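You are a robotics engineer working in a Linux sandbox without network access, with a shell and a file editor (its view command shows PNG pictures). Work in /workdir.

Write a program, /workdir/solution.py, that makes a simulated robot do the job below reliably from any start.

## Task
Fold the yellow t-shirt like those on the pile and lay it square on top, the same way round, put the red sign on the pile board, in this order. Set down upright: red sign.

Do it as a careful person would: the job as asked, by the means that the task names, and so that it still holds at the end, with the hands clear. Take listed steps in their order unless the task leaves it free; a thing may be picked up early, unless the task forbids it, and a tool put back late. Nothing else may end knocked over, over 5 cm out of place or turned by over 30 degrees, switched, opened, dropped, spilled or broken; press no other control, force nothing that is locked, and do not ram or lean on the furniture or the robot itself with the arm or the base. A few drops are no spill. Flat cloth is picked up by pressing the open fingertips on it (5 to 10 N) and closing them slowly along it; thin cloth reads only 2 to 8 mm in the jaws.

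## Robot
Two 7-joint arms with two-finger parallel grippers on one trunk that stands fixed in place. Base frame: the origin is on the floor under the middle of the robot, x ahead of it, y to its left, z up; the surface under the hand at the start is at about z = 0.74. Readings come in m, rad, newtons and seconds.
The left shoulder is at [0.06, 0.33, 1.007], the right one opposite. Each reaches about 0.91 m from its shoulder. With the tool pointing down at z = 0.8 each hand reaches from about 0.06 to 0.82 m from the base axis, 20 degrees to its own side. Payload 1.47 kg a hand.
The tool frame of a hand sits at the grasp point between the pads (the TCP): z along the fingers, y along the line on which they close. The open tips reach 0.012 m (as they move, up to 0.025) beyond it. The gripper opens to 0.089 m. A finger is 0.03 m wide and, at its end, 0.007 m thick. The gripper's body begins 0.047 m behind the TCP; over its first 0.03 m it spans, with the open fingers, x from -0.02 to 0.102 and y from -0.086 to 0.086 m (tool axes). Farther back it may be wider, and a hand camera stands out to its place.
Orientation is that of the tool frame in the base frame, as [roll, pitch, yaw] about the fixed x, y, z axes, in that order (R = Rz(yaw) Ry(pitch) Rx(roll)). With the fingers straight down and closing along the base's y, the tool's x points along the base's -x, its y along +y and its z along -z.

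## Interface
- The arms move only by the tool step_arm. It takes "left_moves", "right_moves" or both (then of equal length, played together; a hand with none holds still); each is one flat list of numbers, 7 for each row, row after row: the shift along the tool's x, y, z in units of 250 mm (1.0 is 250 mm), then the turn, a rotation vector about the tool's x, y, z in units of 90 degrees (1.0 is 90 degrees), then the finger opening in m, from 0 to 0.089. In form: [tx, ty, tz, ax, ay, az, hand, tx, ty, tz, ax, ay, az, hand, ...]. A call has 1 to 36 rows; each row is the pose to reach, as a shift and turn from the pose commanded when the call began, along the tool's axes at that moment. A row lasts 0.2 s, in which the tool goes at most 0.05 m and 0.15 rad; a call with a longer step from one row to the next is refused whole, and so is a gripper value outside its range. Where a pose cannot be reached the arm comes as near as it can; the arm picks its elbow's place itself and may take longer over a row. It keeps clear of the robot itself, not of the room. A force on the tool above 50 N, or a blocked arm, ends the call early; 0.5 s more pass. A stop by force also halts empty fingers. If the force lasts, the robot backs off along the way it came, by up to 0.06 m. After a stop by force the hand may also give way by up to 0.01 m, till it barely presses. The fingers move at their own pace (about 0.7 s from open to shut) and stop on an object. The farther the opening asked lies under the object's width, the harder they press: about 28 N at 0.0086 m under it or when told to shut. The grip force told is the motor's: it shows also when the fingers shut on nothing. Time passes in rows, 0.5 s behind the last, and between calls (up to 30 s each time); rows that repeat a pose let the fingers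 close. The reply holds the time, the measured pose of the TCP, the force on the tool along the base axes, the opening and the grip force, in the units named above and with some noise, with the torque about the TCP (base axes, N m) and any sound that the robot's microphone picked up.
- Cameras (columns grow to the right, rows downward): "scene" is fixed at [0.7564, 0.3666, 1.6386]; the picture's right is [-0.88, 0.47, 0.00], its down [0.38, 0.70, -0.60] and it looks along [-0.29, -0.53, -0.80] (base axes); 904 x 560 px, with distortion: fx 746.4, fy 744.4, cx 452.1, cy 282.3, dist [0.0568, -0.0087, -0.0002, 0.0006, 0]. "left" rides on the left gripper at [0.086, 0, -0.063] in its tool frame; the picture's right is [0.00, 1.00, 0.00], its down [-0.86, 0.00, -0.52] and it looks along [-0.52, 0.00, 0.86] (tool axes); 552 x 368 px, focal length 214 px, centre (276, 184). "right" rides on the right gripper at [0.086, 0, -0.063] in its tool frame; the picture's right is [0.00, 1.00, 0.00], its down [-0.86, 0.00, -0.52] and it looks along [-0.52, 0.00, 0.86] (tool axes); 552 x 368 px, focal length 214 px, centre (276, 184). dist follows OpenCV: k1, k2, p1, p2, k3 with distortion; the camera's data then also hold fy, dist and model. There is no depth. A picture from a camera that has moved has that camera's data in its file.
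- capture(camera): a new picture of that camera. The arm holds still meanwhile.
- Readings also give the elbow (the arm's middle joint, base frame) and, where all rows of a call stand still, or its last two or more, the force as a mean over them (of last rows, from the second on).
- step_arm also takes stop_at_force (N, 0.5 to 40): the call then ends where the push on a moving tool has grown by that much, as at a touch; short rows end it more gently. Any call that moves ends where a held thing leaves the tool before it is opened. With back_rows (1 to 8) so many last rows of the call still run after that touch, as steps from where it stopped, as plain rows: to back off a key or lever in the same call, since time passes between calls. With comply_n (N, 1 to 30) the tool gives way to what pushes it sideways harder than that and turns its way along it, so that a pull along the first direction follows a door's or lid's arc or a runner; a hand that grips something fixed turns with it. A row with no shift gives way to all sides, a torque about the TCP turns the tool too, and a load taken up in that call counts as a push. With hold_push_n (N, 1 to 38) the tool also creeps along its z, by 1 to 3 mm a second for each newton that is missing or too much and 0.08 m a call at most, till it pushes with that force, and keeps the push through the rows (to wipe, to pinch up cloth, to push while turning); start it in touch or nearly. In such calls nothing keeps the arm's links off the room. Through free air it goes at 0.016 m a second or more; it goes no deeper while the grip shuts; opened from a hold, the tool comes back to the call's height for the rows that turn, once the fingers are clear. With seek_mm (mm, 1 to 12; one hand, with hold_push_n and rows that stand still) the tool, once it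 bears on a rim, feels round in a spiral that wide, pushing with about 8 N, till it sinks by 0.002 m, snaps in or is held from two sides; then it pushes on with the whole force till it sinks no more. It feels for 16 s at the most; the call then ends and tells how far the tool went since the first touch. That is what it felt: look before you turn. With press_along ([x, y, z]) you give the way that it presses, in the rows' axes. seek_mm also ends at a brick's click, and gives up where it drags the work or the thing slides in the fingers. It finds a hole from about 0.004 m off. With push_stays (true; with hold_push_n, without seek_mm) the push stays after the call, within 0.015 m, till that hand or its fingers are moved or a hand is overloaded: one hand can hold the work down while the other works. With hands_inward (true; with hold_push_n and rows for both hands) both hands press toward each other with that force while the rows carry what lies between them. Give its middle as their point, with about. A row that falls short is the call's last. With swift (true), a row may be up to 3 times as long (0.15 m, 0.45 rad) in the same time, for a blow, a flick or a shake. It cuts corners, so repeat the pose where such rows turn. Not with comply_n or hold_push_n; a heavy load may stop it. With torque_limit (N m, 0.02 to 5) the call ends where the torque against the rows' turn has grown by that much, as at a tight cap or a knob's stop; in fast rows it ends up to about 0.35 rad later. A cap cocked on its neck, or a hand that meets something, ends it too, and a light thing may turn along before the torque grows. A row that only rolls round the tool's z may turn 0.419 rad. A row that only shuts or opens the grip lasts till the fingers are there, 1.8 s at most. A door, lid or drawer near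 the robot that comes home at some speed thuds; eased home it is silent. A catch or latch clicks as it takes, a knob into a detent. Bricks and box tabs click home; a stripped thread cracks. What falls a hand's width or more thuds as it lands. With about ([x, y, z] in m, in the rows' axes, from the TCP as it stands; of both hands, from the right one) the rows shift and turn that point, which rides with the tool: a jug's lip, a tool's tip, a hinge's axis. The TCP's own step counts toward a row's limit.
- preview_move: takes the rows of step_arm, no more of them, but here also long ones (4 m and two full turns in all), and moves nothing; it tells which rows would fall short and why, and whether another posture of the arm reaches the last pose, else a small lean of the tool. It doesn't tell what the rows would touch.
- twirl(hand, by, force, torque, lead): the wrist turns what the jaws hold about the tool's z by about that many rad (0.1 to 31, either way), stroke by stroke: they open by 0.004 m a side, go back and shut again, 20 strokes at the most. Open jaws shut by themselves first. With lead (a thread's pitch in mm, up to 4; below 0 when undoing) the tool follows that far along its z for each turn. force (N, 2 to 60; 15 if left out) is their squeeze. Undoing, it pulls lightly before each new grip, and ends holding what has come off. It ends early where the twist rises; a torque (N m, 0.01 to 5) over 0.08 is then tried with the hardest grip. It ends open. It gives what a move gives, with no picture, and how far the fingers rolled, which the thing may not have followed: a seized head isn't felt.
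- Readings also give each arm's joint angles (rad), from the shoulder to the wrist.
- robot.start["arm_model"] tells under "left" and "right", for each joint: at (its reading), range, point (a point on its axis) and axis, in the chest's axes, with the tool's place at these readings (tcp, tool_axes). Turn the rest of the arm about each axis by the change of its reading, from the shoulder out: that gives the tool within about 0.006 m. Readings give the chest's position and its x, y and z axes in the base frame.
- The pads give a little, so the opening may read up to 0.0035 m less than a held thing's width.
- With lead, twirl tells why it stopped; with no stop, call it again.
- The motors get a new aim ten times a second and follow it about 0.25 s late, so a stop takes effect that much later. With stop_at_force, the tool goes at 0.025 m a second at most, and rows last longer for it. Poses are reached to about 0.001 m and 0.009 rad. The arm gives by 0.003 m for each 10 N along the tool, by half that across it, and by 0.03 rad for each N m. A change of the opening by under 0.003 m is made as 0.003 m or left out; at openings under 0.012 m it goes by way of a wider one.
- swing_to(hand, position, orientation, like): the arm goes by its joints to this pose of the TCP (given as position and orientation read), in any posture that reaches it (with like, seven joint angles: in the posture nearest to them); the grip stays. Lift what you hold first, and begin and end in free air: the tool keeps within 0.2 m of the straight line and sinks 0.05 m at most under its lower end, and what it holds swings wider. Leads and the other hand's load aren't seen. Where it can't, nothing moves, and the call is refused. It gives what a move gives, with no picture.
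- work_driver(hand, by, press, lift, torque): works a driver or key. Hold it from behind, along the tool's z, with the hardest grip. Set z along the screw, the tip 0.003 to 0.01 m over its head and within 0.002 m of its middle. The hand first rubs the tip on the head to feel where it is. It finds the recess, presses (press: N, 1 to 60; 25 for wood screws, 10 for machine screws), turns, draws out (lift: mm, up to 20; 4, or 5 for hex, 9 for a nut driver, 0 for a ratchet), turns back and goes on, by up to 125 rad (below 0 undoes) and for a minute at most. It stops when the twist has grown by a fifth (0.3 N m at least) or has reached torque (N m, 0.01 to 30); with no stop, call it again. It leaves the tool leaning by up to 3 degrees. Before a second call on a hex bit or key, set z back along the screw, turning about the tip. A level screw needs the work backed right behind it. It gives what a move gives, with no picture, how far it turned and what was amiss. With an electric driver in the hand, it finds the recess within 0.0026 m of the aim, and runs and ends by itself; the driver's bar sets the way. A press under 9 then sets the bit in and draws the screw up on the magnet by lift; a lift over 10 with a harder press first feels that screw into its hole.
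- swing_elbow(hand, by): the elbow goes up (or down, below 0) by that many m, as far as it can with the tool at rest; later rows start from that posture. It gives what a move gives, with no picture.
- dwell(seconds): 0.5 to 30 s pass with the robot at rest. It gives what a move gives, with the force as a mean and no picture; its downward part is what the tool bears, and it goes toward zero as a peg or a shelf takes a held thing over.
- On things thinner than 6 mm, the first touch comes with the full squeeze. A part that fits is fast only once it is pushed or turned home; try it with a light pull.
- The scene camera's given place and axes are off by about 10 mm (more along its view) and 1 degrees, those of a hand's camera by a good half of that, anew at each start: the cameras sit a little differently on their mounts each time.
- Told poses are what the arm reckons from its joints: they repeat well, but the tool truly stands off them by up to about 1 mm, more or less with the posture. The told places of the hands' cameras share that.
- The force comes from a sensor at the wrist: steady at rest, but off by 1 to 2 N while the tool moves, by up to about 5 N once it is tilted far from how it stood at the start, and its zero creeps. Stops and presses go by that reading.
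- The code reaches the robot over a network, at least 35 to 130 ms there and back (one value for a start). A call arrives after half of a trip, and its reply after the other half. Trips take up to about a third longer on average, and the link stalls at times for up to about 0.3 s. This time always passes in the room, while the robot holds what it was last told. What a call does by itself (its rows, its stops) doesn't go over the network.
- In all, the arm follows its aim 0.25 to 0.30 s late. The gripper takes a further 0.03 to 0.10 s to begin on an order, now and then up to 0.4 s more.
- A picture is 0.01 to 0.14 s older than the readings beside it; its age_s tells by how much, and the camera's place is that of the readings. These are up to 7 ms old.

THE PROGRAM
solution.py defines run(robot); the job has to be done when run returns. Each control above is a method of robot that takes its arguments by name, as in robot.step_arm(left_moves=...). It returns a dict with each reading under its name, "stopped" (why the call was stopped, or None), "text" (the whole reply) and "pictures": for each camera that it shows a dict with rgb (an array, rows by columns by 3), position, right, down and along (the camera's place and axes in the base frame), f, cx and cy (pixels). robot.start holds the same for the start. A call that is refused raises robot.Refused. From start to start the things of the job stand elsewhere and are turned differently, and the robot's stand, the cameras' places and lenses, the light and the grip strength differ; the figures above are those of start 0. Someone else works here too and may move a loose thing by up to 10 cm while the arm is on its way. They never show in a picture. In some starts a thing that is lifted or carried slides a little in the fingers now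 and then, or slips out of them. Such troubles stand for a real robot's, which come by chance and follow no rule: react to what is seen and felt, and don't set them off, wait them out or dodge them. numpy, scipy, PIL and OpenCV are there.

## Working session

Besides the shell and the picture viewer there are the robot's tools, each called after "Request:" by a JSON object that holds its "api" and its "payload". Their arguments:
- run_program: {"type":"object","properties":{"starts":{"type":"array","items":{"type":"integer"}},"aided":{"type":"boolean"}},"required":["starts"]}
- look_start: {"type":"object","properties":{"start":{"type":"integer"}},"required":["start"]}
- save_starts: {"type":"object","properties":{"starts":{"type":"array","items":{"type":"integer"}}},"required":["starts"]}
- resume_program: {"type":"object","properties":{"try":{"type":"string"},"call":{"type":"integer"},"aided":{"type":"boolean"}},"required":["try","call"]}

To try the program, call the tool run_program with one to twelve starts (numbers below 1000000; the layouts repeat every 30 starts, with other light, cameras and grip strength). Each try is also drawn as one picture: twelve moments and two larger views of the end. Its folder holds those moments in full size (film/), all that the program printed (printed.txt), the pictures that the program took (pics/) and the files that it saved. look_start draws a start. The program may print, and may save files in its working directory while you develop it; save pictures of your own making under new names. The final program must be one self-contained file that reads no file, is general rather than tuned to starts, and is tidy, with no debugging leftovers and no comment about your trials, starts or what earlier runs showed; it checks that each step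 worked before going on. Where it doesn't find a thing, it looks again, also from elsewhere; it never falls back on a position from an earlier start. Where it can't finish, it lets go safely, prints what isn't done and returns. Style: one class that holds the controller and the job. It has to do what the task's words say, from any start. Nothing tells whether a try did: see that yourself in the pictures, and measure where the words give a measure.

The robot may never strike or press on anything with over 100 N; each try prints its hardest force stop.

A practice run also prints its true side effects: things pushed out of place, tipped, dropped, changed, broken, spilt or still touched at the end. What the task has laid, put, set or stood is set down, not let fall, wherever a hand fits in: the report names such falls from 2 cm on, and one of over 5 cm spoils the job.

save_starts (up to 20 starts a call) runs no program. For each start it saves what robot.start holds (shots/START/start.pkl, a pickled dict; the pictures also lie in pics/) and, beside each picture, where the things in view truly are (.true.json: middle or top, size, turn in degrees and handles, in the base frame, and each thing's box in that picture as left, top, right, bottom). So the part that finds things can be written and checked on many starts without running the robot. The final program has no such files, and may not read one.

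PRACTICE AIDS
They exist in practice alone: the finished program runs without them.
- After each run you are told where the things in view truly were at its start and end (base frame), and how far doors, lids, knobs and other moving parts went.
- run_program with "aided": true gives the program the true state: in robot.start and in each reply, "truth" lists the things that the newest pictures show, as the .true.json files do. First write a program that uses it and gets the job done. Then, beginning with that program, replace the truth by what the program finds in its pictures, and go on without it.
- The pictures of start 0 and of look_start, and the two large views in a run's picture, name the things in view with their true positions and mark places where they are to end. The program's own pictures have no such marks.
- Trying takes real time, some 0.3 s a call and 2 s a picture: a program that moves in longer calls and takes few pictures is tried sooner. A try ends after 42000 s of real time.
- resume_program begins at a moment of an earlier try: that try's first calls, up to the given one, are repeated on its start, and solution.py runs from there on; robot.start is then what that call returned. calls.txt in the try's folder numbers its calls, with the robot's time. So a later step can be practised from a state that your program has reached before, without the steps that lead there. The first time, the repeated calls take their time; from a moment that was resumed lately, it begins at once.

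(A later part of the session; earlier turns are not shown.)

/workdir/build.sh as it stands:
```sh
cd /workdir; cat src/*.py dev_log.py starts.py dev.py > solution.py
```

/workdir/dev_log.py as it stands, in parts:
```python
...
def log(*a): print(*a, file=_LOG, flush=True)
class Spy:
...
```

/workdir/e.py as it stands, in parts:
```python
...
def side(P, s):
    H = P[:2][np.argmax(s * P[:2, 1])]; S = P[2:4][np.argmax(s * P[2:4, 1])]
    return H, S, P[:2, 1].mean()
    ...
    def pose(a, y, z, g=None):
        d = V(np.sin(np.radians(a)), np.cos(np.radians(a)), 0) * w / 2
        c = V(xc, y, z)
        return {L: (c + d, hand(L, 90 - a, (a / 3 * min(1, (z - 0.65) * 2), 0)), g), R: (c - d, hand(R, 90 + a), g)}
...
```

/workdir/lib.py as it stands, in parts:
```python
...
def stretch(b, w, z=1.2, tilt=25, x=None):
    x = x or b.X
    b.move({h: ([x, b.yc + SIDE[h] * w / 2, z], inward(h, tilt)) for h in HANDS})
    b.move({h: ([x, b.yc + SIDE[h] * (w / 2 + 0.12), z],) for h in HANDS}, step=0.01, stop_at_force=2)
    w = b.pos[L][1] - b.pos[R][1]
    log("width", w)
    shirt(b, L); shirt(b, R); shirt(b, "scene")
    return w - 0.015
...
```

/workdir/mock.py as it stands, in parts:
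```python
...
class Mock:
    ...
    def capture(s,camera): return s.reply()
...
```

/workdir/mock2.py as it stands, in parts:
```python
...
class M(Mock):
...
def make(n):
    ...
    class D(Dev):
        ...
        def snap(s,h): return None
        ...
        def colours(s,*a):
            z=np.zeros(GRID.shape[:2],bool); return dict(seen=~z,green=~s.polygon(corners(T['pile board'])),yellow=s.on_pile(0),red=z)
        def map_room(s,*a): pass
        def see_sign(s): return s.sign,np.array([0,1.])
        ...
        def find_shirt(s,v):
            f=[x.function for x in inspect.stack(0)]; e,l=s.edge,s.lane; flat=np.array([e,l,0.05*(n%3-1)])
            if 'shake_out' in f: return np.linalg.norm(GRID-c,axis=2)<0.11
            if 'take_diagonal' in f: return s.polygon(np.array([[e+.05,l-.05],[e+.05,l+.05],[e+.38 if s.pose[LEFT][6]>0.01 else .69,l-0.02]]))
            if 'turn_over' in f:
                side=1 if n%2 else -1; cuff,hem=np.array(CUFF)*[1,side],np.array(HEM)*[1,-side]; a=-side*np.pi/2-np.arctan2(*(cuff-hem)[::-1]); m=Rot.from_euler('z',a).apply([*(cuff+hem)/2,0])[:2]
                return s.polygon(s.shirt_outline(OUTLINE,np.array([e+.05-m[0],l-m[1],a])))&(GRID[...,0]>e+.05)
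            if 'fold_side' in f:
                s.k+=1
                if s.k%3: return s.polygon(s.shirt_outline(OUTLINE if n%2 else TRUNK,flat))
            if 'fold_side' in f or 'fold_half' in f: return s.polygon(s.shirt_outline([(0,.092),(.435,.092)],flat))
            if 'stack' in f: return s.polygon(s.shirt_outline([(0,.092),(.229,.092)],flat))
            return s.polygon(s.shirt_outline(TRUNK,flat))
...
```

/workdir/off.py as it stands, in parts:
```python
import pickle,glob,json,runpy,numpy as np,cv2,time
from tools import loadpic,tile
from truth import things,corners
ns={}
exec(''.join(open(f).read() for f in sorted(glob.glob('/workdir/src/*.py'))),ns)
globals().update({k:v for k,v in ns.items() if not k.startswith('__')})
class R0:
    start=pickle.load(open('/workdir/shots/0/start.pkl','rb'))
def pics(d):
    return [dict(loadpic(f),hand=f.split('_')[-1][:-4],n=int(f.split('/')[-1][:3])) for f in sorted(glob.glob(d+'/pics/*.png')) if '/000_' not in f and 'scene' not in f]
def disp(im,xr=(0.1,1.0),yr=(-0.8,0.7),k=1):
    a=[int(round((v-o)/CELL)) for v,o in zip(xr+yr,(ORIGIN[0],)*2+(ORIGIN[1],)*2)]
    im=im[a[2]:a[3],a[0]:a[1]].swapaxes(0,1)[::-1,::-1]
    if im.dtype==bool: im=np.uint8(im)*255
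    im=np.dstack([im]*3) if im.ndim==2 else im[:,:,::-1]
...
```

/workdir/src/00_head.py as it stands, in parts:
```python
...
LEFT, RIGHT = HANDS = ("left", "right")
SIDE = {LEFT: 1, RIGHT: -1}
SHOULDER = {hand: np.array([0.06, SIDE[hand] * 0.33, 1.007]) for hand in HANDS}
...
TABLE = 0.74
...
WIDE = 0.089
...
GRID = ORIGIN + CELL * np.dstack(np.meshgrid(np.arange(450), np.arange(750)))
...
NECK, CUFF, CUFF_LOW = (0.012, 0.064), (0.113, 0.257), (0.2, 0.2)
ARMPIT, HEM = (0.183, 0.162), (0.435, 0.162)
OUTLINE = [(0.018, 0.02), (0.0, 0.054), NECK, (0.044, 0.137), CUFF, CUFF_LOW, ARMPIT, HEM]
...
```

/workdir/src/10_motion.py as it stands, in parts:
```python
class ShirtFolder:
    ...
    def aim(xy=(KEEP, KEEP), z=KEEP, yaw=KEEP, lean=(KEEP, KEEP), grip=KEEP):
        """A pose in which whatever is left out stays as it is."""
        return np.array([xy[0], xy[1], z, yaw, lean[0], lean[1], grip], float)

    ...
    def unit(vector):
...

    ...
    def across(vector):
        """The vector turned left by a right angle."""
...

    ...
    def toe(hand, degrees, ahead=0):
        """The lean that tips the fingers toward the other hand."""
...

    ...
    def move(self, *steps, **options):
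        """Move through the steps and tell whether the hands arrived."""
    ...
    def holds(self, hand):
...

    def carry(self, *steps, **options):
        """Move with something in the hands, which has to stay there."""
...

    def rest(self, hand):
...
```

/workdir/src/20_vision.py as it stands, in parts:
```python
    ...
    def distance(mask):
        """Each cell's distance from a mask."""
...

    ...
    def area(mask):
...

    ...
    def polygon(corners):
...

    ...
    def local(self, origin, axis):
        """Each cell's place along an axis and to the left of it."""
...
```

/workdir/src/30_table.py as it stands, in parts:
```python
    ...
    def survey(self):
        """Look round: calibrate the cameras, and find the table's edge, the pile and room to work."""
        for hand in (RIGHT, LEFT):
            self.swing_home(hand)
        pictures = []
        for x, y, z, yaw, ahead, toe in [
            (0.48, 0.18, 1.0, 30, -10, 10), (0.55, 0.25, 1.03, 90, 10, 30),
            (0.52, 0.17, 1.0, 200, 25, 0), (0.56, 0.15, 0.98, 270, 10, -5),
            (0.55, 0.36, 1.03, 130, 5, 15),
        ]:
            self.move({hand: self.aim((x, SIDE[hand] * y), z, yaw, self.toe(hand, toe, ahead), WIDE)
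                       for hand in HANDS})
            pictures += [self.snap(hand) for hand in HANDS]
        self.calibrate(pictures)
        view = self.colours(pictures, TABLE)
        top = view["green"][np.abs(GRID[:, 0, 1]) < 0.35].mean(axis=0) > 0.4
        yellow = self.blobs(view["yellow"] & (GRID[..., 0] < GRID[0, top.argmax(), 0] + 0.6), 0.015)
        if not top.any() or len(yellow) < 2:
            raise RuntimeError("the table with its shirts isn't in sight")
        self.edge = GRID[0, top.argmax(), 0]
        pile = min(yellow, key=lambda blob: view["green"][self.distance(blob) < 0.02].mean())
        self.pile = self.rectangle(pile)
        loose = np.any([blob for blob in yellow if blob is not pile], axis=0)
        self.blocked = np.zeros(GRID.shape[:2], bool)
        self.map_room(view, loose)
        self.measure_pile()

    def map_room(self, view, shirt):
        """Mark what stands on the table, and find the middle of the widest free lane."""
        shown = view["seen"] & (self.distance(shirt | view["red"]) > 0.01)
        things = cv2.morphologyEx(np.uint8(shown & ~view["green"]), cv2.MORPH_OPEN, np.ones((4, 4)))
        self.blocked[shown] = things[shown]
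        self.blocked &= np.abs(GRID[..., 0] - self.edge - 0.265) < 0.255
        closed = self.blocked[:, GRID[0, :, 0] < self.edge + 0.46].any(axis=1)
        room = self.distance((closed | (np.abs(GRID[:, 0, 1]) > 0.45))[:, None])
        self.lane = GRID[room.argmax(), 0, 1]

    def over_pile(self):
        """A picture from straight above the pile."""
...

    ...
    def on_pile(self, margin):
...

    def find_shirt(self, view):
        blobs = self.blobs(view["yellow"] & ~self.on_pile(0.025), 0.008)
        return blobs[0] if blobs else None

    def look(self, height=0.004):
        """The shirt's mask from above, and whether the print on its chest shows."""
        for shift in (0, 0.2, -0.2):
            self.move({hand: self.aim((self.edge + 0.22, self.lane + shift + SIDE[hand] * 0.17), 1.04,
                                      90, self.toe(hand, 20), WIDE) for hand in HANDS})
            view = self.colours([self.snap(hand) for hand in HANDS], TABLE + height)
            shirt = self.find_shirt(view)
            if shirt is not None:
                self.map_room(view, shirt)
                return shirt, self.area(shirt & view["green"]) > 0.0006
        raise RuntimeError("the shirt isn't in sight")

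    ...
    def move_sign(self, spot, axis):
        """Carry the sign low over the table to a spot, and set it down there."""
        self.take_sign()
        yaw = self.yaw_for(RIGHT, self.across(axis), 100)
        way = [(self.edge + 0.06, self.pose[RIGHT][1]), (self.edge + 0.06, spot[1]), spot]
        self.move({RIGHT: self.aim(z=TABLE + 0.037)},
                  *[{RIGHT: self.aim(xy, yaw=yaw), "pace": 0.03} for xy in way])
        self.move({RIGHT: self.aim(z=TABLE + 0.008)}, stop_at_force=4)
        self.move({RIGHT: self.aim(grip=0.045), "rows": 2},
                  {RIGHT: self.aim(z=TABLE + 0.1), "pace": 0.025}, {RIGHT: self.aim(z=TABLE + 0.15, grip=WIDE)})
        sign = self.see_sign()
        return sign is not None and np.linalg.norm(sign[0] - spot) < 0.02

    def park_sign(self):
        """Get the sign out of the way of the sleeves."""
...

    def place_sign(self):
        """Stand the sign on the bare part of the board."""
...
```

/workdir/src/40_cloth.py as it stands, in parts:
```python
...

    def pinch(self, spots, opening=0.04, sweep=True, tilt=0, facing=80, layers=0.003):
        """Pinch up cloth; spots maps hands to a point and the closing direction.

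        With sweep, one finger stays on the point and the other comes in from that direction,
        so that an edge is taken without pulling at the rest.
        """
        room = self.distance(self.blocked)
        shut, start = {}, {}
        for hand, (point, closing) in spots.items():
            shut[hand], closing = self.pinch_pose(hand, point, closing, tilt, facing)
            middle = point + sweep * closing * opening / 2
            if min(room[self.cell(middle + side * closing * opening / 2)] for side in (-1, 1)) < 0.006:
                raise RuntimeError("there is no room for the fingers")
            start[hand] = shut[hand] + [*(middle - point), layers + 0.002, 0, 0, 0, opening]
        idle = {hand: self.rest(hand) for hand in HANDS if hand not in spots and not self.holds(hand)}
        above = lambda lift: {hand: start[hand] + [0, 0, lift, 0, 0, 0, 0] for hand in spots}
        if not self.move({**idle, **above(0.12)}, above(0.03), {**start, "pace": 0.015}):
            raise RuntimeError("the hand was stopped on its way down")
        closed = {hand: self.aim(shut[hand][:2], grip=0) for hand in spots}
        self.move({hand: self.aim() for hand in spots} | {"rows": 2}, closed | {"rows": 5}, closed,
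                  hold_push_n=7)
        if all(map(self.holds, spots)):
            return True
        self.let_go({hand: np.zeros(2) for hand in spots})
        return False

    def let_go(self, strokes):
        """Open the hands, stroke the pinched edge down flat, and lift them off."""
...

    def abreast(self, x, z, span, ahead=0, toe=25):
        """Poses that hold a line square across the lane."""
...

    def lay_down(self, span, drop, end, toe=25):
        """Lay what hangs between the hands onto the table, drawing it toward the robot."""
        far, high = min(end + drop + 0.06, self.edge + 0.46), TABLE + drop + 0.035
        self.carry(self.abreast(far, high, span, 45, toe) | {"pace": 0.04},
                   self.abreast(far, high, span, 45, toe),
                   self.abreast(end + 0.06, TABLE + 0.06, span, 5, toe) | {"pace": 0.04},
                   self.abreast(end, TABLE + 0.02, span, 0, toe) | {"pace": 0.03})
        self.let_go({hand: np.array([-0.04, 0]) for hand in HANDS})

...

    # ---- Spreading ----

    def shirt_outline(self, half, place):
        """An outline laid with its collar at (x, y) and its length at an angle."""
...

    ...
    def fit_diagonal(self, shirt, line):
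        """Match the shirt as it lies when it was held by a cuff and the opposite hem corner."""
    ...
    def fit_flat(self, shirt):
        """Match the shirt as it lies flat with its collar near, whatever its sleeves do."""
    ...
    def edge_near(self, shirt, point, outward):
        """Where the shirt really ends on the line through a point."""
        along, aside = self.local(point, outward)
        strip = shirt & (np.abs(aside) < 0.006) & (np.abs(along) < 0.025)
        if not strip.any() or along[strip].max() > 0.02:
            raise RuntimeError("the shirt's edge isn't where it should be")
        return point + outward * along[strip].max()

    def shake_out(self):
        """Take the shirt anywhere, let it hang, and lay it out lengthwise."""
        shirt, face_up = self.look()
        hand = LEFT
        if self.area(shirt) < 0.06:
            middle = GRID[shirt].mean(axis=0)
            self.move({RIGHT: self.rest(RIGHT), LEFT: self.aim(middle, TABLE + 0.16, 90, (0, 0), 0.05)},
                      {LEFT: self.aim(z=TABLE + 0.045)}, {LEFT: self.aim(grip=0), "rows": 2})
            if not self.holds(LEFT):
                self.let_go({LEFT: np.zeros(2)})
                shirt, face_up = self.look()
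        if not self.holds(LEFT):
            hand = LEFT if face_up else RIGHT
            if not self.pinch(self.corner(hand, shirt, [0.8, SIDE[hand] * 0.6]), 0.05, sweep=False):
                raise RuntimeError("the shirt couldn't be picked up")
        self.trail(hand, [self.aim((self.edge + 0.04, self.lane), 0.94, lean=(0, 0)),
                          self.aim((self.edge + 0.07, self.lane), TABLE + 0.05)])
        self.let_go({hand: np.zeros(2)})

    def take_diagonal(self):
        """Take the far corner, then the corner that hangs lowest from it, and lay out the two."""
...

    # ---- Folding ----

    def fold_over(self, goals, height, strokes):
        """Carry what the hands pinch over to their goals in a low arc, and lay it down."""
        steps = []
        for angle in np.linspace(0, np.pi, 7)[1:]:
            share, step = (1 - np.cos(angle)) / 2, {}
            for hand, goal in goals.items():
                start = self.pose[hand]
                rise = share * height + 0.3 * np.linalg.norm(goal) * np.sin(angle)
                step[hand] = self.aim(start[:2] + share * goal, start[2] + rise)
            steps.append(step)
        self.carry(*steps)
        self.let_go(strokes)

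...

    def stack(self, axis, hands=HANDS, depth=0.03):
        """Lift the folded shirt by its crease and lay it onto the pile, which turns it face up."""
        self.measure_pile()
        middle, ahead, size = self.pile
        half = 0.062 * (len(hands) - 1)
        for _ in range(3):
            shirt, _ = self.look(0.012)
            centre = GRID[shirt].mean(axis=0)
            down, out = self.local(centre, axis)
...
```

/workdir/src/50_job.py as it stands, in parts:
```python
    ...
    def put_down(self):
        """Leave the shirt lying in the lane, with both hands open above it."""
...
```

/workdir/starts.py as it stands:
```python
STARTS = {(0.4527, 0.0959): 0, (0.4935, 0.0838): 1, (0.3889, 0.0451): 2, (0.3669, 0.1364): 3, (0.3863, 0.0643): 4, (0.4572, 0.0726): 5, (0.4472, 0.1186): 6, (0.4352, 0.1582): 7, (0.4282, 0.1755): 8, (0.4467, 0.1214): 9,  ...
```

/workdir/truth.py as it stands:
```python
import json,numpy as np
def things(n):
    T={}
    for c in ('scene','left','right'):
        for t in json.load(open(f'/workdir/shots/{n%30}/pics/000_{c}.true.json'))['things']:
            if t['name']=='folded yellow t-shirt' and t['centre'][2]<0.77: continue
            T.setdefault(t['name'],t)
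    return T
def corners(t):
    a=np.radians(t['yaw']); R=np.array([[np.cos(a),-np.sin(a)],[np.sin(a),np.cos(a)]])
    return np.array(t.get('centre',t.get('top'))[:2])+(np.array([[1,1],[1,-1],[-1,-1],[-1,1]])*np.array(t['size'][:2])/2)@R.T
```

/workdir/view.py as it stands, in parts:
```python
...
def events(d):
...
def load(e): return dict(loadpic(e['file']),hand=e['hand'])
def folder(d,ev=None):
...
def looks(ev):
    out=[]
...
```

View /workdir/v/a.png

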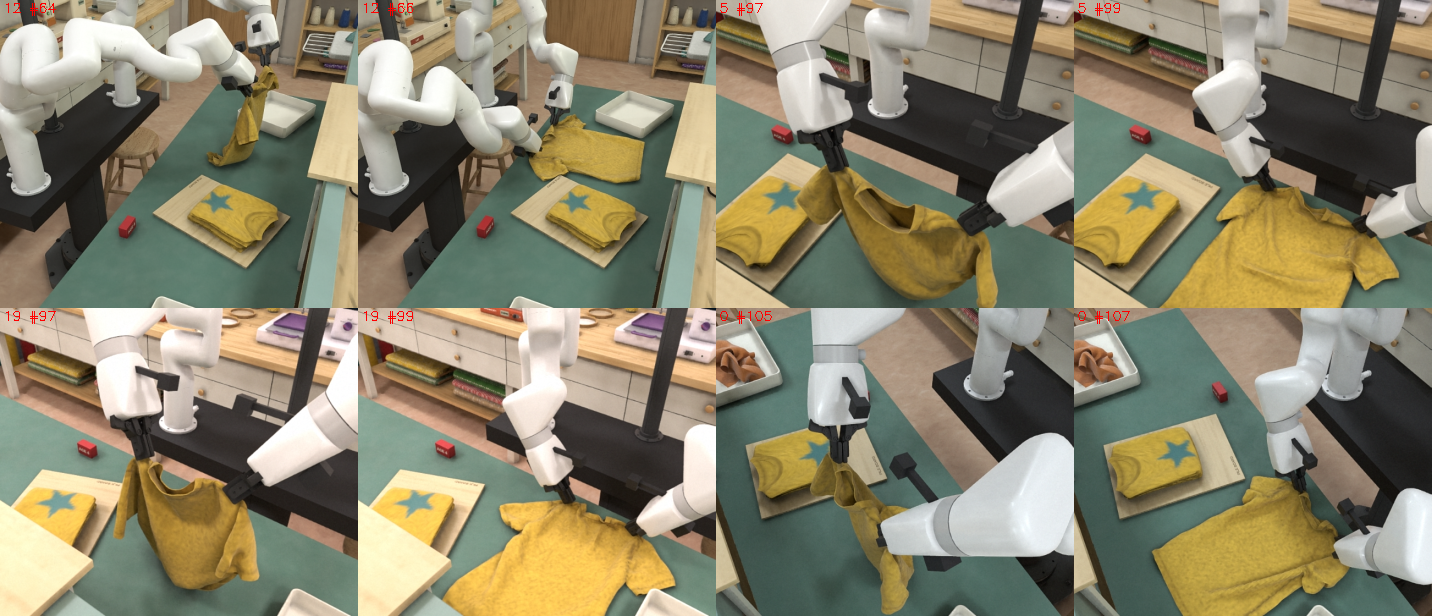

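```bash
cd /workdir && python - <<'E'
p='src/40_cloth.py'; s=open(p).read()
a=s.index("    def lay_down"); b=s.index("    # ---- Spreading ----")
s=s[:a]+'''    def stretch(self, x, z, span, most, force):
        """Lift what both hands hold, and draw them apart until it is taut; give their distance."""
        self.carry({hand: self.aim(z=max(self.pose[hand][2], TABLE + 0.1)) for hand in HANDS},
                   self.abreast(x, z, span, 20))
        if abs(self.reading["left_ft_force"][1] - self.reading["right_ft_force"][1]) < force:
            self.move(self.abreast(x, z, most, 20) | {"pace": 0.01}, stop_at_force=force)
        if not all(map(self.holds, HANDS)):
            raise RuntimeError("the shirt slipped")
        return self.pose[LEFT][1] - self.pose[RIGHT][1]

    def lay_down(self, span, drop, end):
        """Lay what hangs between the hands onto the table, drawing it toward the robot."""
        far = min(end + drop + 0.08, self.edge + 0.46)
        self.carry(self.abreast(far, TABLE + drop + 0.06, span, 45) | {"pace": 0.03},
                   self.abreast(far, TABLE + drop + 0.05, span, 45) | {"rows": 2},
                   self.abreast(end + 0.06, TABLE + 0.06, span, 5) | {"pace": 0.04},
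                   self.abreast(end, TABLE + 0.02, span) | {"pace": 0.03})
        self.let_go({hand: np.array([-0.04, 0]) for hand in HANDS})

    def pinch_corner(self, hand, shirt, direction):
        """Pinch the shirt's farthest point in a direction."""
        free = (self.distance(self.blocked) > 0.03) & (GRID[..., 0] > self.edge + 0.03)
        points = GRID[shirt & free & (np.linalg.norm(GRID - SHOULDER[hand][:2], axis=2) < 0.845)]
        if not len(points):
            raise RuntimeError("the shirt doesn't lie free on the table")
        reach = points @ direction
        end = points[reach > reach.max() - 0.003].mean(axis=0)
        outward = self.unit(end - points[np.linalg.norm(points - end, axis=1) < 0.04].mean(axis=0))
        ahead = self.unit(outward + 2 * self.unit(end - SHOULDER[hand][:2]))
        return self.pinch({hand: (end - 0.016 * outward, self.across(ahead))}, 0.045, sweep=False)

    def take_lowest(self, holder, height):
        """Let the shirt hang from one hand, lay out its tail, and pinch the tip with the other."""
        hand = RIGHT if holder == LEFT else LEFT
        self.carry({holder: self.aim(z=self.pose[holder][2] + 0.09), hand: self.rest(hand)},
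                   {holder: self.aim((self.edge + 0.36, self.lane), 1.28, 110, self.toe(holder, 10, 55))},
                   {holder: self.aim((self.edge / 2 + 0.16, self.lane + SIDE[holder] * 0.11), TABLE + height,
                                     lean=self.toe(holder, 20))})
        for _ in range(3):
            self.move({hand: self.aim((self.edge + 0.25, self.lane + SIDE[hand] * 0.15), 1.0, 90,
                                      self.toe(hand, 20), WIDE)})
            shirt = self.find_shirt(self.colours([self.snap(hand)], TABLE + 0.004), 0.002)
            if shirt is not None and self.pinch_corner(hand, shirt, [0.95, SIDE[hand] * 0.3]):
                return
        raise RuntimeError("the shirt's lowest corner couldn't be pinched")

'''+s[b:]
a=s.index("    def shake_out"); b=s.index("    # ---- Folding ----")
s=s[:a]+'''    def take_diagonal(self, shirt, face_up):
        """Get hold of two opposite corners, stretch the shirt between them, and lay it down.

        The shirt ends face down if the left hand has the wearer's right side.
        """
        points = GRID[shirt] - GRID[shirt].mean(axis=0)
        heaped = self.area(shirt) < 0.075
        farthest = self.unit(points[np.linalg.norm(points, axis=1).argmax()])
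        if not self.pinch_corner(LEFT, shirt, farthest if heaped else [0.7, -0.7 if face_up else 0.7]):
            return
        self.take_lowest(LEFT, 0.09 if heaped else 0.22)
        if heaped:
            self.let_go({LEFT: np.zeros(2)})
            self.take_lowest(RIGHT, 0.22)
        span = np.linalg.norm(self.pose[LEFT][:3] - self.pose[RIGHT][:3])
        self.lay_down(self.stretch(self.edge + 0.25, 1.12, span, 0.58, 2.5) - 0.01, 0.28, self.edge + 0.05)

    def lay_by_shoulders(self, shirt, place, hold=0.16, depth=0.02, extra=0.02):
        """Take the shirt by the tops of its sleeves and lay it flat, collar near."""
        seam = self.unit(np.subtract(OUTLINE[3], NECK))
        top = CUFF + self.unit(np.subtract(OUTLINE[3], CUFF)) * (CUFF[1] - hold) / 0.867
        points = self.shirt_outline([top, top + self.across(seam)], place)
        spots = {}
        for hand, point, outward in ((RIGHT, points[0], points[1] - points[0]),
                                     (LEFT, points[3], points[2] - points[3])):
            spots[hand] = self.edge_near(shirt, point, outward) - depth * outward, outward
        if self.pinch(spots, depth + 0.015, facing=100):
            span = np.linalg.norm(self.pose[LEFT][:2] - self.pose[RIGHT][:2])
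            span = self.stretch(self.edge + 0.3, 1.2, span, span + extra, 2.5)
            self.lay_down(span, HEM[0] - top[0], self.edge + top[0] + depth)

    def spread(self):
        """Bring the shirt to lie flat and face down; give its collar's place and its long axis."""
        for _ in range(12):
            shirt, face_up = self.look()
            flat, flaw = self.fit_flat(shirt)
            diagonal, diagonal_flaw = self.fit_diagonal(shirt, self.edge + 0.05)
            if flaw < 0.05 and not face_up:
                return flat[:2], np.array([np.cos(flat[2]), np.sin(flat[2])])
            try:
                if diagonal_flaw < 0.1:
                    self.lay_by_shoulders(shirt, diagonal)
                elif flaw < 0.15 and not face_up:
                    self.lay_by_shoulders(shirt, flat)
                else:
                    self.take_diagonal(shirt, face_up)
            except RuntimeError:
                self.put_down()
        raise RuntimeError("the shirt couldn't be spread")

'''+s[b:]
s=s.replace("tilt=0, facing=80, layers=0.003","tilt=0, facing=130, layers=0.003")
s=s.replace('''(np.abs(along) < 0.025)
        if not strip.any() or along[strip].max() > 0.02:''','''(np.abs(along) < 0.04)
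        if not strip.any() or along[strip].max() > 0.035:''')
a=s.index("    def fold_over"); b=s.index("    def stack")
s=s[:a]+'''    def fold_over(self, goals, height, stroke, toe):
        """Carry what the hands pinch over to their goals in a low arc, and lay it down."""
        steps, strokes = [{} for _ in range(6)], {}
        for hand, goal in goals.items():
            start, way = self.pose[hand], goal - self.pose[hand][:2]
            strokes[hand] = stroke * self.unit(way)
            for step, angle in zip(steps, np.linspace(0, np.pi, 7)[1:]):
                share = (1 - np.cos(angle)) / 2
                rise = share * height + 0.3 * np.linalg.norm(way) * np.sin(angle)
                lean = start[4:6] + share * (self.toe(hand, toe) - start[4:6] if toe else 0)
                step[hand] = self.aim(start[:2] + share * way, start[2] + rise, lean=lean)
        self.carry(*steps)
        self.let_go(strokes)

    def fold_side(self, hand, collar, axis, half, stroke=0.025, hem=0.03):
        """Fold in one side: first the sleeve, then the hem corner, then whatever sticks out."""
        outward = SIDE[hand] * self.across(axis)
        down, out = self.local(collar, axis)
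        out = SIDE[hand] * out
        todo = [down < 0.25, np.abs(down - HEM[0] + hem) < 0.008]
        for _ in range(6):
            shirt, _ = self.look()
            score = np.where(shirt & (todo[0] if todo else True), out, -1)
            end = score > score.max() - 0.003
            end_down, end_out = down[end].mean(), score.max()
            if not todo and end_out < half + 0.02:
                return
            foot = collar + np.clip(end_down, 0.03, HEM[0] - 0.018) * axis
            if self.pinch({hand: (foot + (end_out - 0.022) * outward, outward)}, layers=0.005):
                self.fold_over({hand: foot + (2 * half - end_out + 0.022) * outward}, 0.014, stroke, 0)
                todo = todo[1:]
        raise RuntimeError("a side of the shirt doesn't stay folded")

    def fold_half(self, collar, axis):
        """Fold the hem up to the shoulders."""
        down, out = self.local(collar, axis)
        for _ in range(3):
            shirt, _ = self.look()
            end = shirt & (down > down[shirt].max() - 0.05)
            spots, goals = {}, {}
            for hand in HANDS:
                aside = SIDE[hand] * max((SIDE[hand] * out[end]).max() - 0.025, 0.062)
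                hem = down[shirt & (np.abs(out - aside) < 0.02)].max()
                foot = collar + aside * self.across(axis)
                spots[hand] = foot + (hem - 0.02) * axis, 0.5 * axis + 0.866 * SIDE[hand] * self.across(axis)
                goals[hand] = foot + 0.043 * axis
            if self.pinch(spots, tilt=20, facing=170, layers=0.006):
                self.fold_over(goals, 0.02, 0.02, 15)
                return
        raise RuntimeError("the hem couldn't be pinched")

'''+s[b:]
open(p,'w').write(s)
p='src/30_table.py'; s=open(p).read()
s=s.replace('''        loose = np.any([blob for blob in yellow if blob is not pile], axis=0)
''','').replace("self.map_room(view, loose)","self.map_room(view)").replace("self.map_room(view, shirt)","self.map_room(view)").replace("def map_room(self, view, shirt):","def map_room(self, view):")
s=s.replace('''        shown = view["seen"] & (self.distance(shirt | view["red"]) > 0.01)''','''        loose = view["yellow"] & ~self.on_pile(0.03) | view["red"]
        shown = view["seen"] & (self.distance(loose) > 0.015)''')
s=s.replace('''    def find_shirt(self, view):
        blobs = self.blobs(view["yellow"] & ~self.on_pile(0.025), 0.008)''','''    def find_shirt(self, view, least_area=0.008):
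        loose = np.uint8(view["yellow"] & ~self.on_pile(0.025))
        blobs = self.blobs(cv2.morphologyEx(loose, cv2.MORPH_CLOSE, np.ones((4, 4))), least_area)''')
s=s.replace("np.ones((4, 4))), least_area)","np.ones((5, 5))), least_area)")
open(p,'w').write(s)
E
cat > a.py <<'E'
from view import *
for n in (0,3,6,8,12,18,19,21,24,29,5,11):
    d=f'runs/008_start{n}'; ev=events(d); b=folder(d,ev); P=[load(e) for e in ev if e['kind']=='pic'][:10]
    b.map_room(b.colours(P,TABLE)); print(n,'lane %.3f'%b.lane,end=' | ')
    for P,l in looks(ev):
        v=b.colours([load(p) for p in P],TABLE+0.004); s=b.find_shirt(v); b.map_room(v)
        if b.area(s)>0.05 and P[0]['n']<115: print('#%d a%.3f f%.2f d%.2f'%(P[0]['n'],b.area(s),b.fit_flat(s)[1],b.fit_diagonal(s,b.edge+0.05)[1]),end='; ')
    print()
E
python a.py
```

```text
0 lane 0.020 | #65 a0.109 f0.22 d0.19; #72 a0.109 f0.23 d0.19; #98 a0.086 f0.62 d0.04; #110 a0.111 f0.18 d0.42; #113 a0.111 f0.17 d0.42; 
3 lane 0.100 | #57 a0.104 f0.26 d0.19; #64 a0.104 f0.26 d0.19; #90 a0.087 f0.58 d0.03; #102 a0.108 f0.17 d0.37; #105 a0.108 f0.17 d0.37; #113 a0.087 f0.39 d0.53; 
6 lane 0.070 | #57 a0.103 f0.28 d0.20; #64 a0.103 f0.28 d0.20; #90 a0.106 f0.25 d0.18; 
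8 lane 0.084 | #79 a0.103 f0.27 d0.17; #86 a0.103 f0.27 d0.17; #113 a0.097 f0.43 d0.05; 
12 lane 0.098 | #57 a0.090 f0.54 d0.03; #69 a0.130 f0.10 d0.28; #72 a0.130 f0.10 d0.28; #80 a0.108 f0.19 d0.40; #88 a0.102 f0.26 d0.40; #91 a0.103 f0.26 d0.40; #99 a0.083 f0.47 d0.61; #107 a0.073 f0.68 d0.57; #110 a0.073 f0.67 d0.57; 
18 lane 0.026 | #57 a0.108 f0.22 d0.18; #64 a0.108 f0.22 d0.18; #90 a0.095 f0.45 d0.06; 
19 lane 0.054 | #57 a0.104 f0.25 d0.19; #64 a0.104 f0.26 d0.19; #72 a0.050 f1.42 d0.49; #90 a0.085 f0.62 d0.04; #102 a0.125 f0.12 d0.32; #105 a0.125 f0.12 d0.32; #113 a0.107 f0.20 d0.46; 
21 lane 0.054 | 
24 lane 0.126 | #57 a0.096 f0.43 d0.07; #94 a0.071 f0.84 d0.43; 
29 lane 0.058 | 
5 lane 0.024 | #57 a0.084 f0.59 d0.05; #64 a0.084 f0.59 d0.05; #90 a0.101 f0.43 d0.04; #102 a0.129 f0.08 d0.26; #105 a0.129 f0.08 d0.26; #113 a0.104 f0.21 d0.44; 
11 lane 0.070 | #83 a0.059 f1.07 d0.31; 
```

```bash
cd /workdir && python - <<'E'
p='src/30_table.py'; s=open(p).read()
a=s.index('        self.move({RIGHT: self.aim(z=TABLE + 0.037)},'); b=s.index("        self.move({RIGHT: self.aim(grip=0.045)")
s=s[:a]+'''        steps = [{RIGHT: self.aim(xy, yaw=yaw), "pace": 0.02} for xy in way]
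        if self.move({RIGHT: self.aim(z=TABLE + 0.031)}, *steps) and self.holds(RIGHT):
            self.move({RIGHT: self.aim(z=TABLE + 0.008)}, stop_at_force=4)
'''+s[b:]
open(p,'w').write(s)
E
cat > dev.py <<'E'
import traceback
class Dev(ShirtFolder):
    def let_go(self, strokes):
        self.robot.capture(camera="scene")
        super().let_go(strokes)
    def look(self, *a):
        r = super().look(*a); log("LOOK", "area", round(self.area(r[0]), 4), "star", r[1], "lane", round(self.lane, 3)); return r
    def pinch(self, spots, *a, **k):
        r = super().pinch(spots, *a, **k); log("PINCH", {h: np.round(np.r_[s], 3).tolist() for h, s in spots.items()}, r); return r
    def lay_down(self, *a):
        log("LAY", np.round(a, 3)); self.robot.capture(camera="scene")
        super().lay_down(*a)
A, B, C, D = (0.145, 0.02, 0.03), (0.16, 0.015, 0.03), (0.175, 0.015, 0.03), (0.19, 0.015, 0.03)
E_, F = (0.16, 0.025, 0.01), (0.13, 0.02, 0.03)
VAR = {  # relays, side stroke, hem inset, carry
    0: ([A, B], 0.025, 0.03, 2), 1: ([B, A], 0.025, 0.06, 1), 2: ([C, B], 0.01, 0.03, 2), 4: ([D, E_], 0.025, 0.06, 1),
    7: ([E_, C], 0.025, 0.03, 2), 8: ([F, B], 0.01, 0.06, 1), 11: ([B, C], 0.025, 0.03, 2), 12: ([C, A], 0.025, 0.06, 1),
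    14: ([A, D], 0.01, 0.03, 1), 21: ([B, F], 0.025, 0.06, 2), 24: ([F, C], 0.025, 0.03, 2), 29: ([E_, B], 0.01, 0.06, 2)}
def job(b, n):
    relays, stroke, inset, carry = VAR.get(n, VAR[0]); relays = list(relays)
    b.survey(); log("SURVEY", b.edge, b.lane, b.pile)
    b.park_sign()
    for attempt in range(8):
        shirt, up = b.look(); place, m = b.fit_flat(shirt); diag, dm = b.fit_diagonal(shirt, b.edge + 0.05)
        log("FIT", place.round(3), round(m, 3), round(dm, 3))
        if not up and m < 0.18 and (m < 0.045 or not relays): break
        if attempt == 7: return
        try:
            if dm < 0.1 or (m < 0.18 and not up):
                v = relays.pop(0) if relays else A; log("RELAY", v)
                b.lay_by_shoulders(shirt, diag if dm < 0.1 else place, *v)
            else: b.take_diagonal(shirt, up)
        except RuntimeError as e:
            log("TROUBLE", e); b.put_down()
    collar, axis = place[:2], np.array([np.cos(place[2]), np.sin(place[2])])
    for h in HANDS:
        try: b.fold_side(h, collar, axis, 0.09, stroke, inset)
        except RuntimeError as e:
            log("TROUBLE", e); b.put_down()
    b.fold_half(collar, axis)
    b.stack(axis, HANDS if carry == 2 else (RIGHT,))
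    b.move({LEFT: b.rest(LEFT)}); b.over_pile()
    b.place_sign(); b.over_pile()
def run(robot):
    b = Dev(Spy(robot))
    try: job(b, STARTS[tuple(robot.start["left_position"][:2])])
    except Exception: log(traceback.format_exc())
E
python - <<'E'
p='/workdir/mock2.py'; s=open(p).read()
a=s.index("        def find_shirt"); b=s.index("            if 'fold_side' in f:")
s=s[:a]+'''        def find_shirt(s,v,*a):
            f=[x.function for x in inspect.stack(0)]; e,l=s.edge,s.lane; flat=np.array([e,l,0.05*(n%3-1)])
            if 'take_lowest' in f: return s.polygon(np.array([[e+.05,l-.05],[e+.05,l+.05],[e+.36,l-0.02]]))
            if not {'fold_side','fold_half','stack'}&set(f):
                s.j=getattr(s,'j',0)+1
                if s.j==1: return np.linalg.norm(GRID-c,axis=2)<0.11
                if s.j==2: return s.polygon(s.shirt_outline([(0.05,.24),(.13,.162),(.36,.162)],flat))
                if s.j==3:
                    side=1 if n%2 else -1; cuff,hem=np.array(CUFF)*[1,side],np.array(HEM)*[1,-side]; a=-side*np.pi/2-np.arctan2(*(cuff-hem)[::-1]); m=Rot.from_euler('z',a).apply([*(cuff+hem)/2,0])[:2]
                    return s.polygon(s.shirt_outline(OUTLINE,np.array([e+.05-m[0],l-m[1],a])))&(GRID[...,0]>e+.05)
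                if s.j==4: return s.polygon(s.shirt_outline(OUTLINE[:-2]+[(.183,.14),(.435,.14)],flat))
                return s.polygon(s.shirt_outline(OUTLINE,flat))
'''+s[b:]
s=s.replace("[:28]","[:21]")
open(p,'w').write(s)
E
sh build.sh && python mock2.py 0 1 2 4 7 8 11 12 14 21 24 29; python - <<'E'
from truth import things
print([(n,round(things(n)['yellow t-shirt']['centre'][0],3)) for n in range(30)])
E
```

```text
0 243 0.067 carry/stretch/lay_by_shoulders 0.637 pinch/pinch/lay_by_shoulders 
1 240 0.101 carry/stretch/lay_by_shoulders 0.635 pinch/pinch/pinch_corner 
2 240 0.13 carry/stretch/lay_by_shoulders 0.636 pinch/pinch/pinch_corner 
4 239 0.15 carry/take_lowest/take_diagonal 0.637 pinch/pinch/pinch_corner 
7 240 0.093 carry/stretch/lay_by_shoulders 0.636 pinch/pinch/pinch_corner 
8 242 0.09 carry/stretch/lay_by_shoulders 0.638 carry/stretch/take_diagonal 
11 240 0.101 carry/stretch/lay_by_shoulders 0.636 pinch/pinch/pinch_corner 
12 241 0.129 pinch/pinch/pinch_corner 0.638 pinch/pinch/lay_by_shoulders 
14 240 0.067 carry/stretch/lay_by_shoulders 0.636 pinch/pinch/pinch_corner 
21 240 0.101 carry/stretch/lay_by_shoulders 0.638 pinch/pinch/pinch_corner 
24 239 0.059 carry/stretch/lay_by_shoulders 0.638 carry/take_lowest/take_diagonal 
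29 240 0.093 carry/stretch/lay_by_shoulders 0.636 pinch/pinch/pinch_corner 
[]
[(0, 0.561), (1, 0.519), (2, 0.519), (3, 0.561), (4, 0.511), (5, 0.511), (6, 0.511), (7, 0.569), (8, 0.611), (9, 0.519), (10, 0.561), (11, 0.519), (12, 0.611), (13, 0.519), (14, 0.519), (15, 0.519), (16, 0.511), (17, 0.561), (18, 0.511), (19, 0.511), (20, 0.569), (21, 0.519), (22, 0.519), (23, 0.511), (24, 0.511), (25, 0.511), (26, 0.511), (27, 0.519), (28, 0.511), (29, 0.519)]
```

```bash
cd /workdir && sed -i "s/        def map_room(s,\*a): pass/        def map_room(s,*a): pass\n        def look(s,*a): return super().look(*a)[0],getattr(s,'j',0)==2 and n%2==0/" mock2.py && python mock2.py 0 1 2 4 7 8 11 12 14 21 24 29; grep -E "^(FIT|RELAY|LAY)" /tmp/log.txt | tail -12
```

```text
0 233 -0.1 pinch/pinch/lay_by_shoulders 0.637 pinch/pinch/lay_by_shoulders 
1 229 -0.091 pinch/pinch/lay_by_shoulders 0.635 let_go/let_go/fold_over 
2 231 -0.099 pinch/pinch/lay_by_shoulders 0.638 carry/stack/job 
4 225 -0.096 pinch/pinch/lay_by_shoulders 0.637 pinch/pinch/pinch_corner 
7 238 -0.098 pinch/pinch/lay_by_shoulders 0.638 pinch/pinch/fold_side 
8 228 -0.099 pinch/pinch/lay_by_shoulders 0.638 carry/stretch/take_diagonal 
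11 234 -0.099 pinch/pinch/lay_by_shoulders 0.638 carry/stack/job 
12 229 -0.089 pinch/pinch/lay_by_shoulders 0.638 pinch/pinch/lay_by_shoulders 
14 227 -0.086 pinch/pinch/lay_by_shoulders 0.635 let_go/let_go/fold_over 
21 236 -0.101 pinch/pinch/lay_by_shoulders 0.638 carry/stack/job 
24 231 -0.101 pinch/pinch/lay_by_shoulders 0.638 carry/take_lowest/take_diagonal 
29 236 -0.099 pinch/pinch/lay_by_shoulders 0.638 let_go/let_go/fold_over 
['TROUBLE the hands would meet\n', 'TROUBLE the hands would meet\n', 'TROUBLE the hands would meet\n', 'TROUBLE the hands would meet\n', 'TROUBLE the hands would meet\n', 'TROUBLE the hands would meet\n', 'TROUBLE the hands would meet\n', 'TROUBLE the hands would meet\n', 'TROUBLE the hands would meet\n', 'TROUBLE the hands would meet\n', 'TROUBLE the hands would meet\n', 'TROUBLE the hands would meet\n']
RELAY (0.175, 0.015, 0.03)
FIT [ 0.275  0.148 -0.05 ] 0.001 0.179
FIT [0.193 0.082 0.002] 2.212 0.604
LAY [0.442 0.28  0.325]
FIT [0.207 0.06  0.014] 0.235 0.196
LAY [0.455 0.28  0.325]
FIT [ 0.226  0.043 -0.013] 0.393 0.0
RELAY (0.16, 0.025, 0.01)
LAY [0.311 0.378 0.357]
FIT [0.275 0.052 0.052] 0.078 0.233
RELAY (0.16, 0.015, 0.03)
FIT [0.275 0.052 0.049] 0.0 0.181
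```

```bash
cd /workdir && python - <<'E'
p='src/40_cloth.py'; s=open(p).read()
s=s.replace('''        for hand, point, outward in ((RIGHT, points[0], points[1] - points[0]),
                                     (LEFT, points[3], points[2] - points[3])):
''','''        ends = [(points[0], points[1] - points[0]), (points[3], points[2] - points[3])]
        for hand, (point, outward) in zip(HANDS, sorted(ends, key=lambda end: -end[0][1])):
''')
open(p,'w').write(s)
E
sh build.sh && python mock2.py 0 1 2 4 7 8 11 12 14 21 24 29
```

```text
0 246 0.023 pinch/pinch/fold_half 0.637 pinch/pinch/lay_by_shoulders 
1 243 0.021 pinch/pinch/fold_half 0.635 let_go/let_go/fold_over 
2 244 0.023 pinch/pinch/fold_half 0.638 carry/stack/job 
4 238 0.021 pinch/pinch/fold_half 0.637 pinch/pinch/pinch_corner 
7 251 0.025 carry/fold_over/fold_half 0.638 pinch/pinch/fold_side 
8 241 0.035 carry/fold_over/fold_half 0.638 carry/stretch/take_diagonal 
11 248 0.023 pinch/pinch/fold_half 0.638 carry/stack/job 
12 242 0.027 pinch/pinch/fold_half 0.638 pinch/pinch/lay_by_shoulders 
14 240 0.023 pinch/pinch/fold_half 0.635 let_go/let_go/fold_over 
21 249 0.023 pinch/pinch/fold_half 0.638 carry/stack/job 
24 244 0.023 pinch/pinch/fold_half 0.638 carry/take_lowest/take_diagonal 
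29 249 0.023 pinch/pinch/fold_half 0.638 let_go/let_go/fold_over 
[]
```

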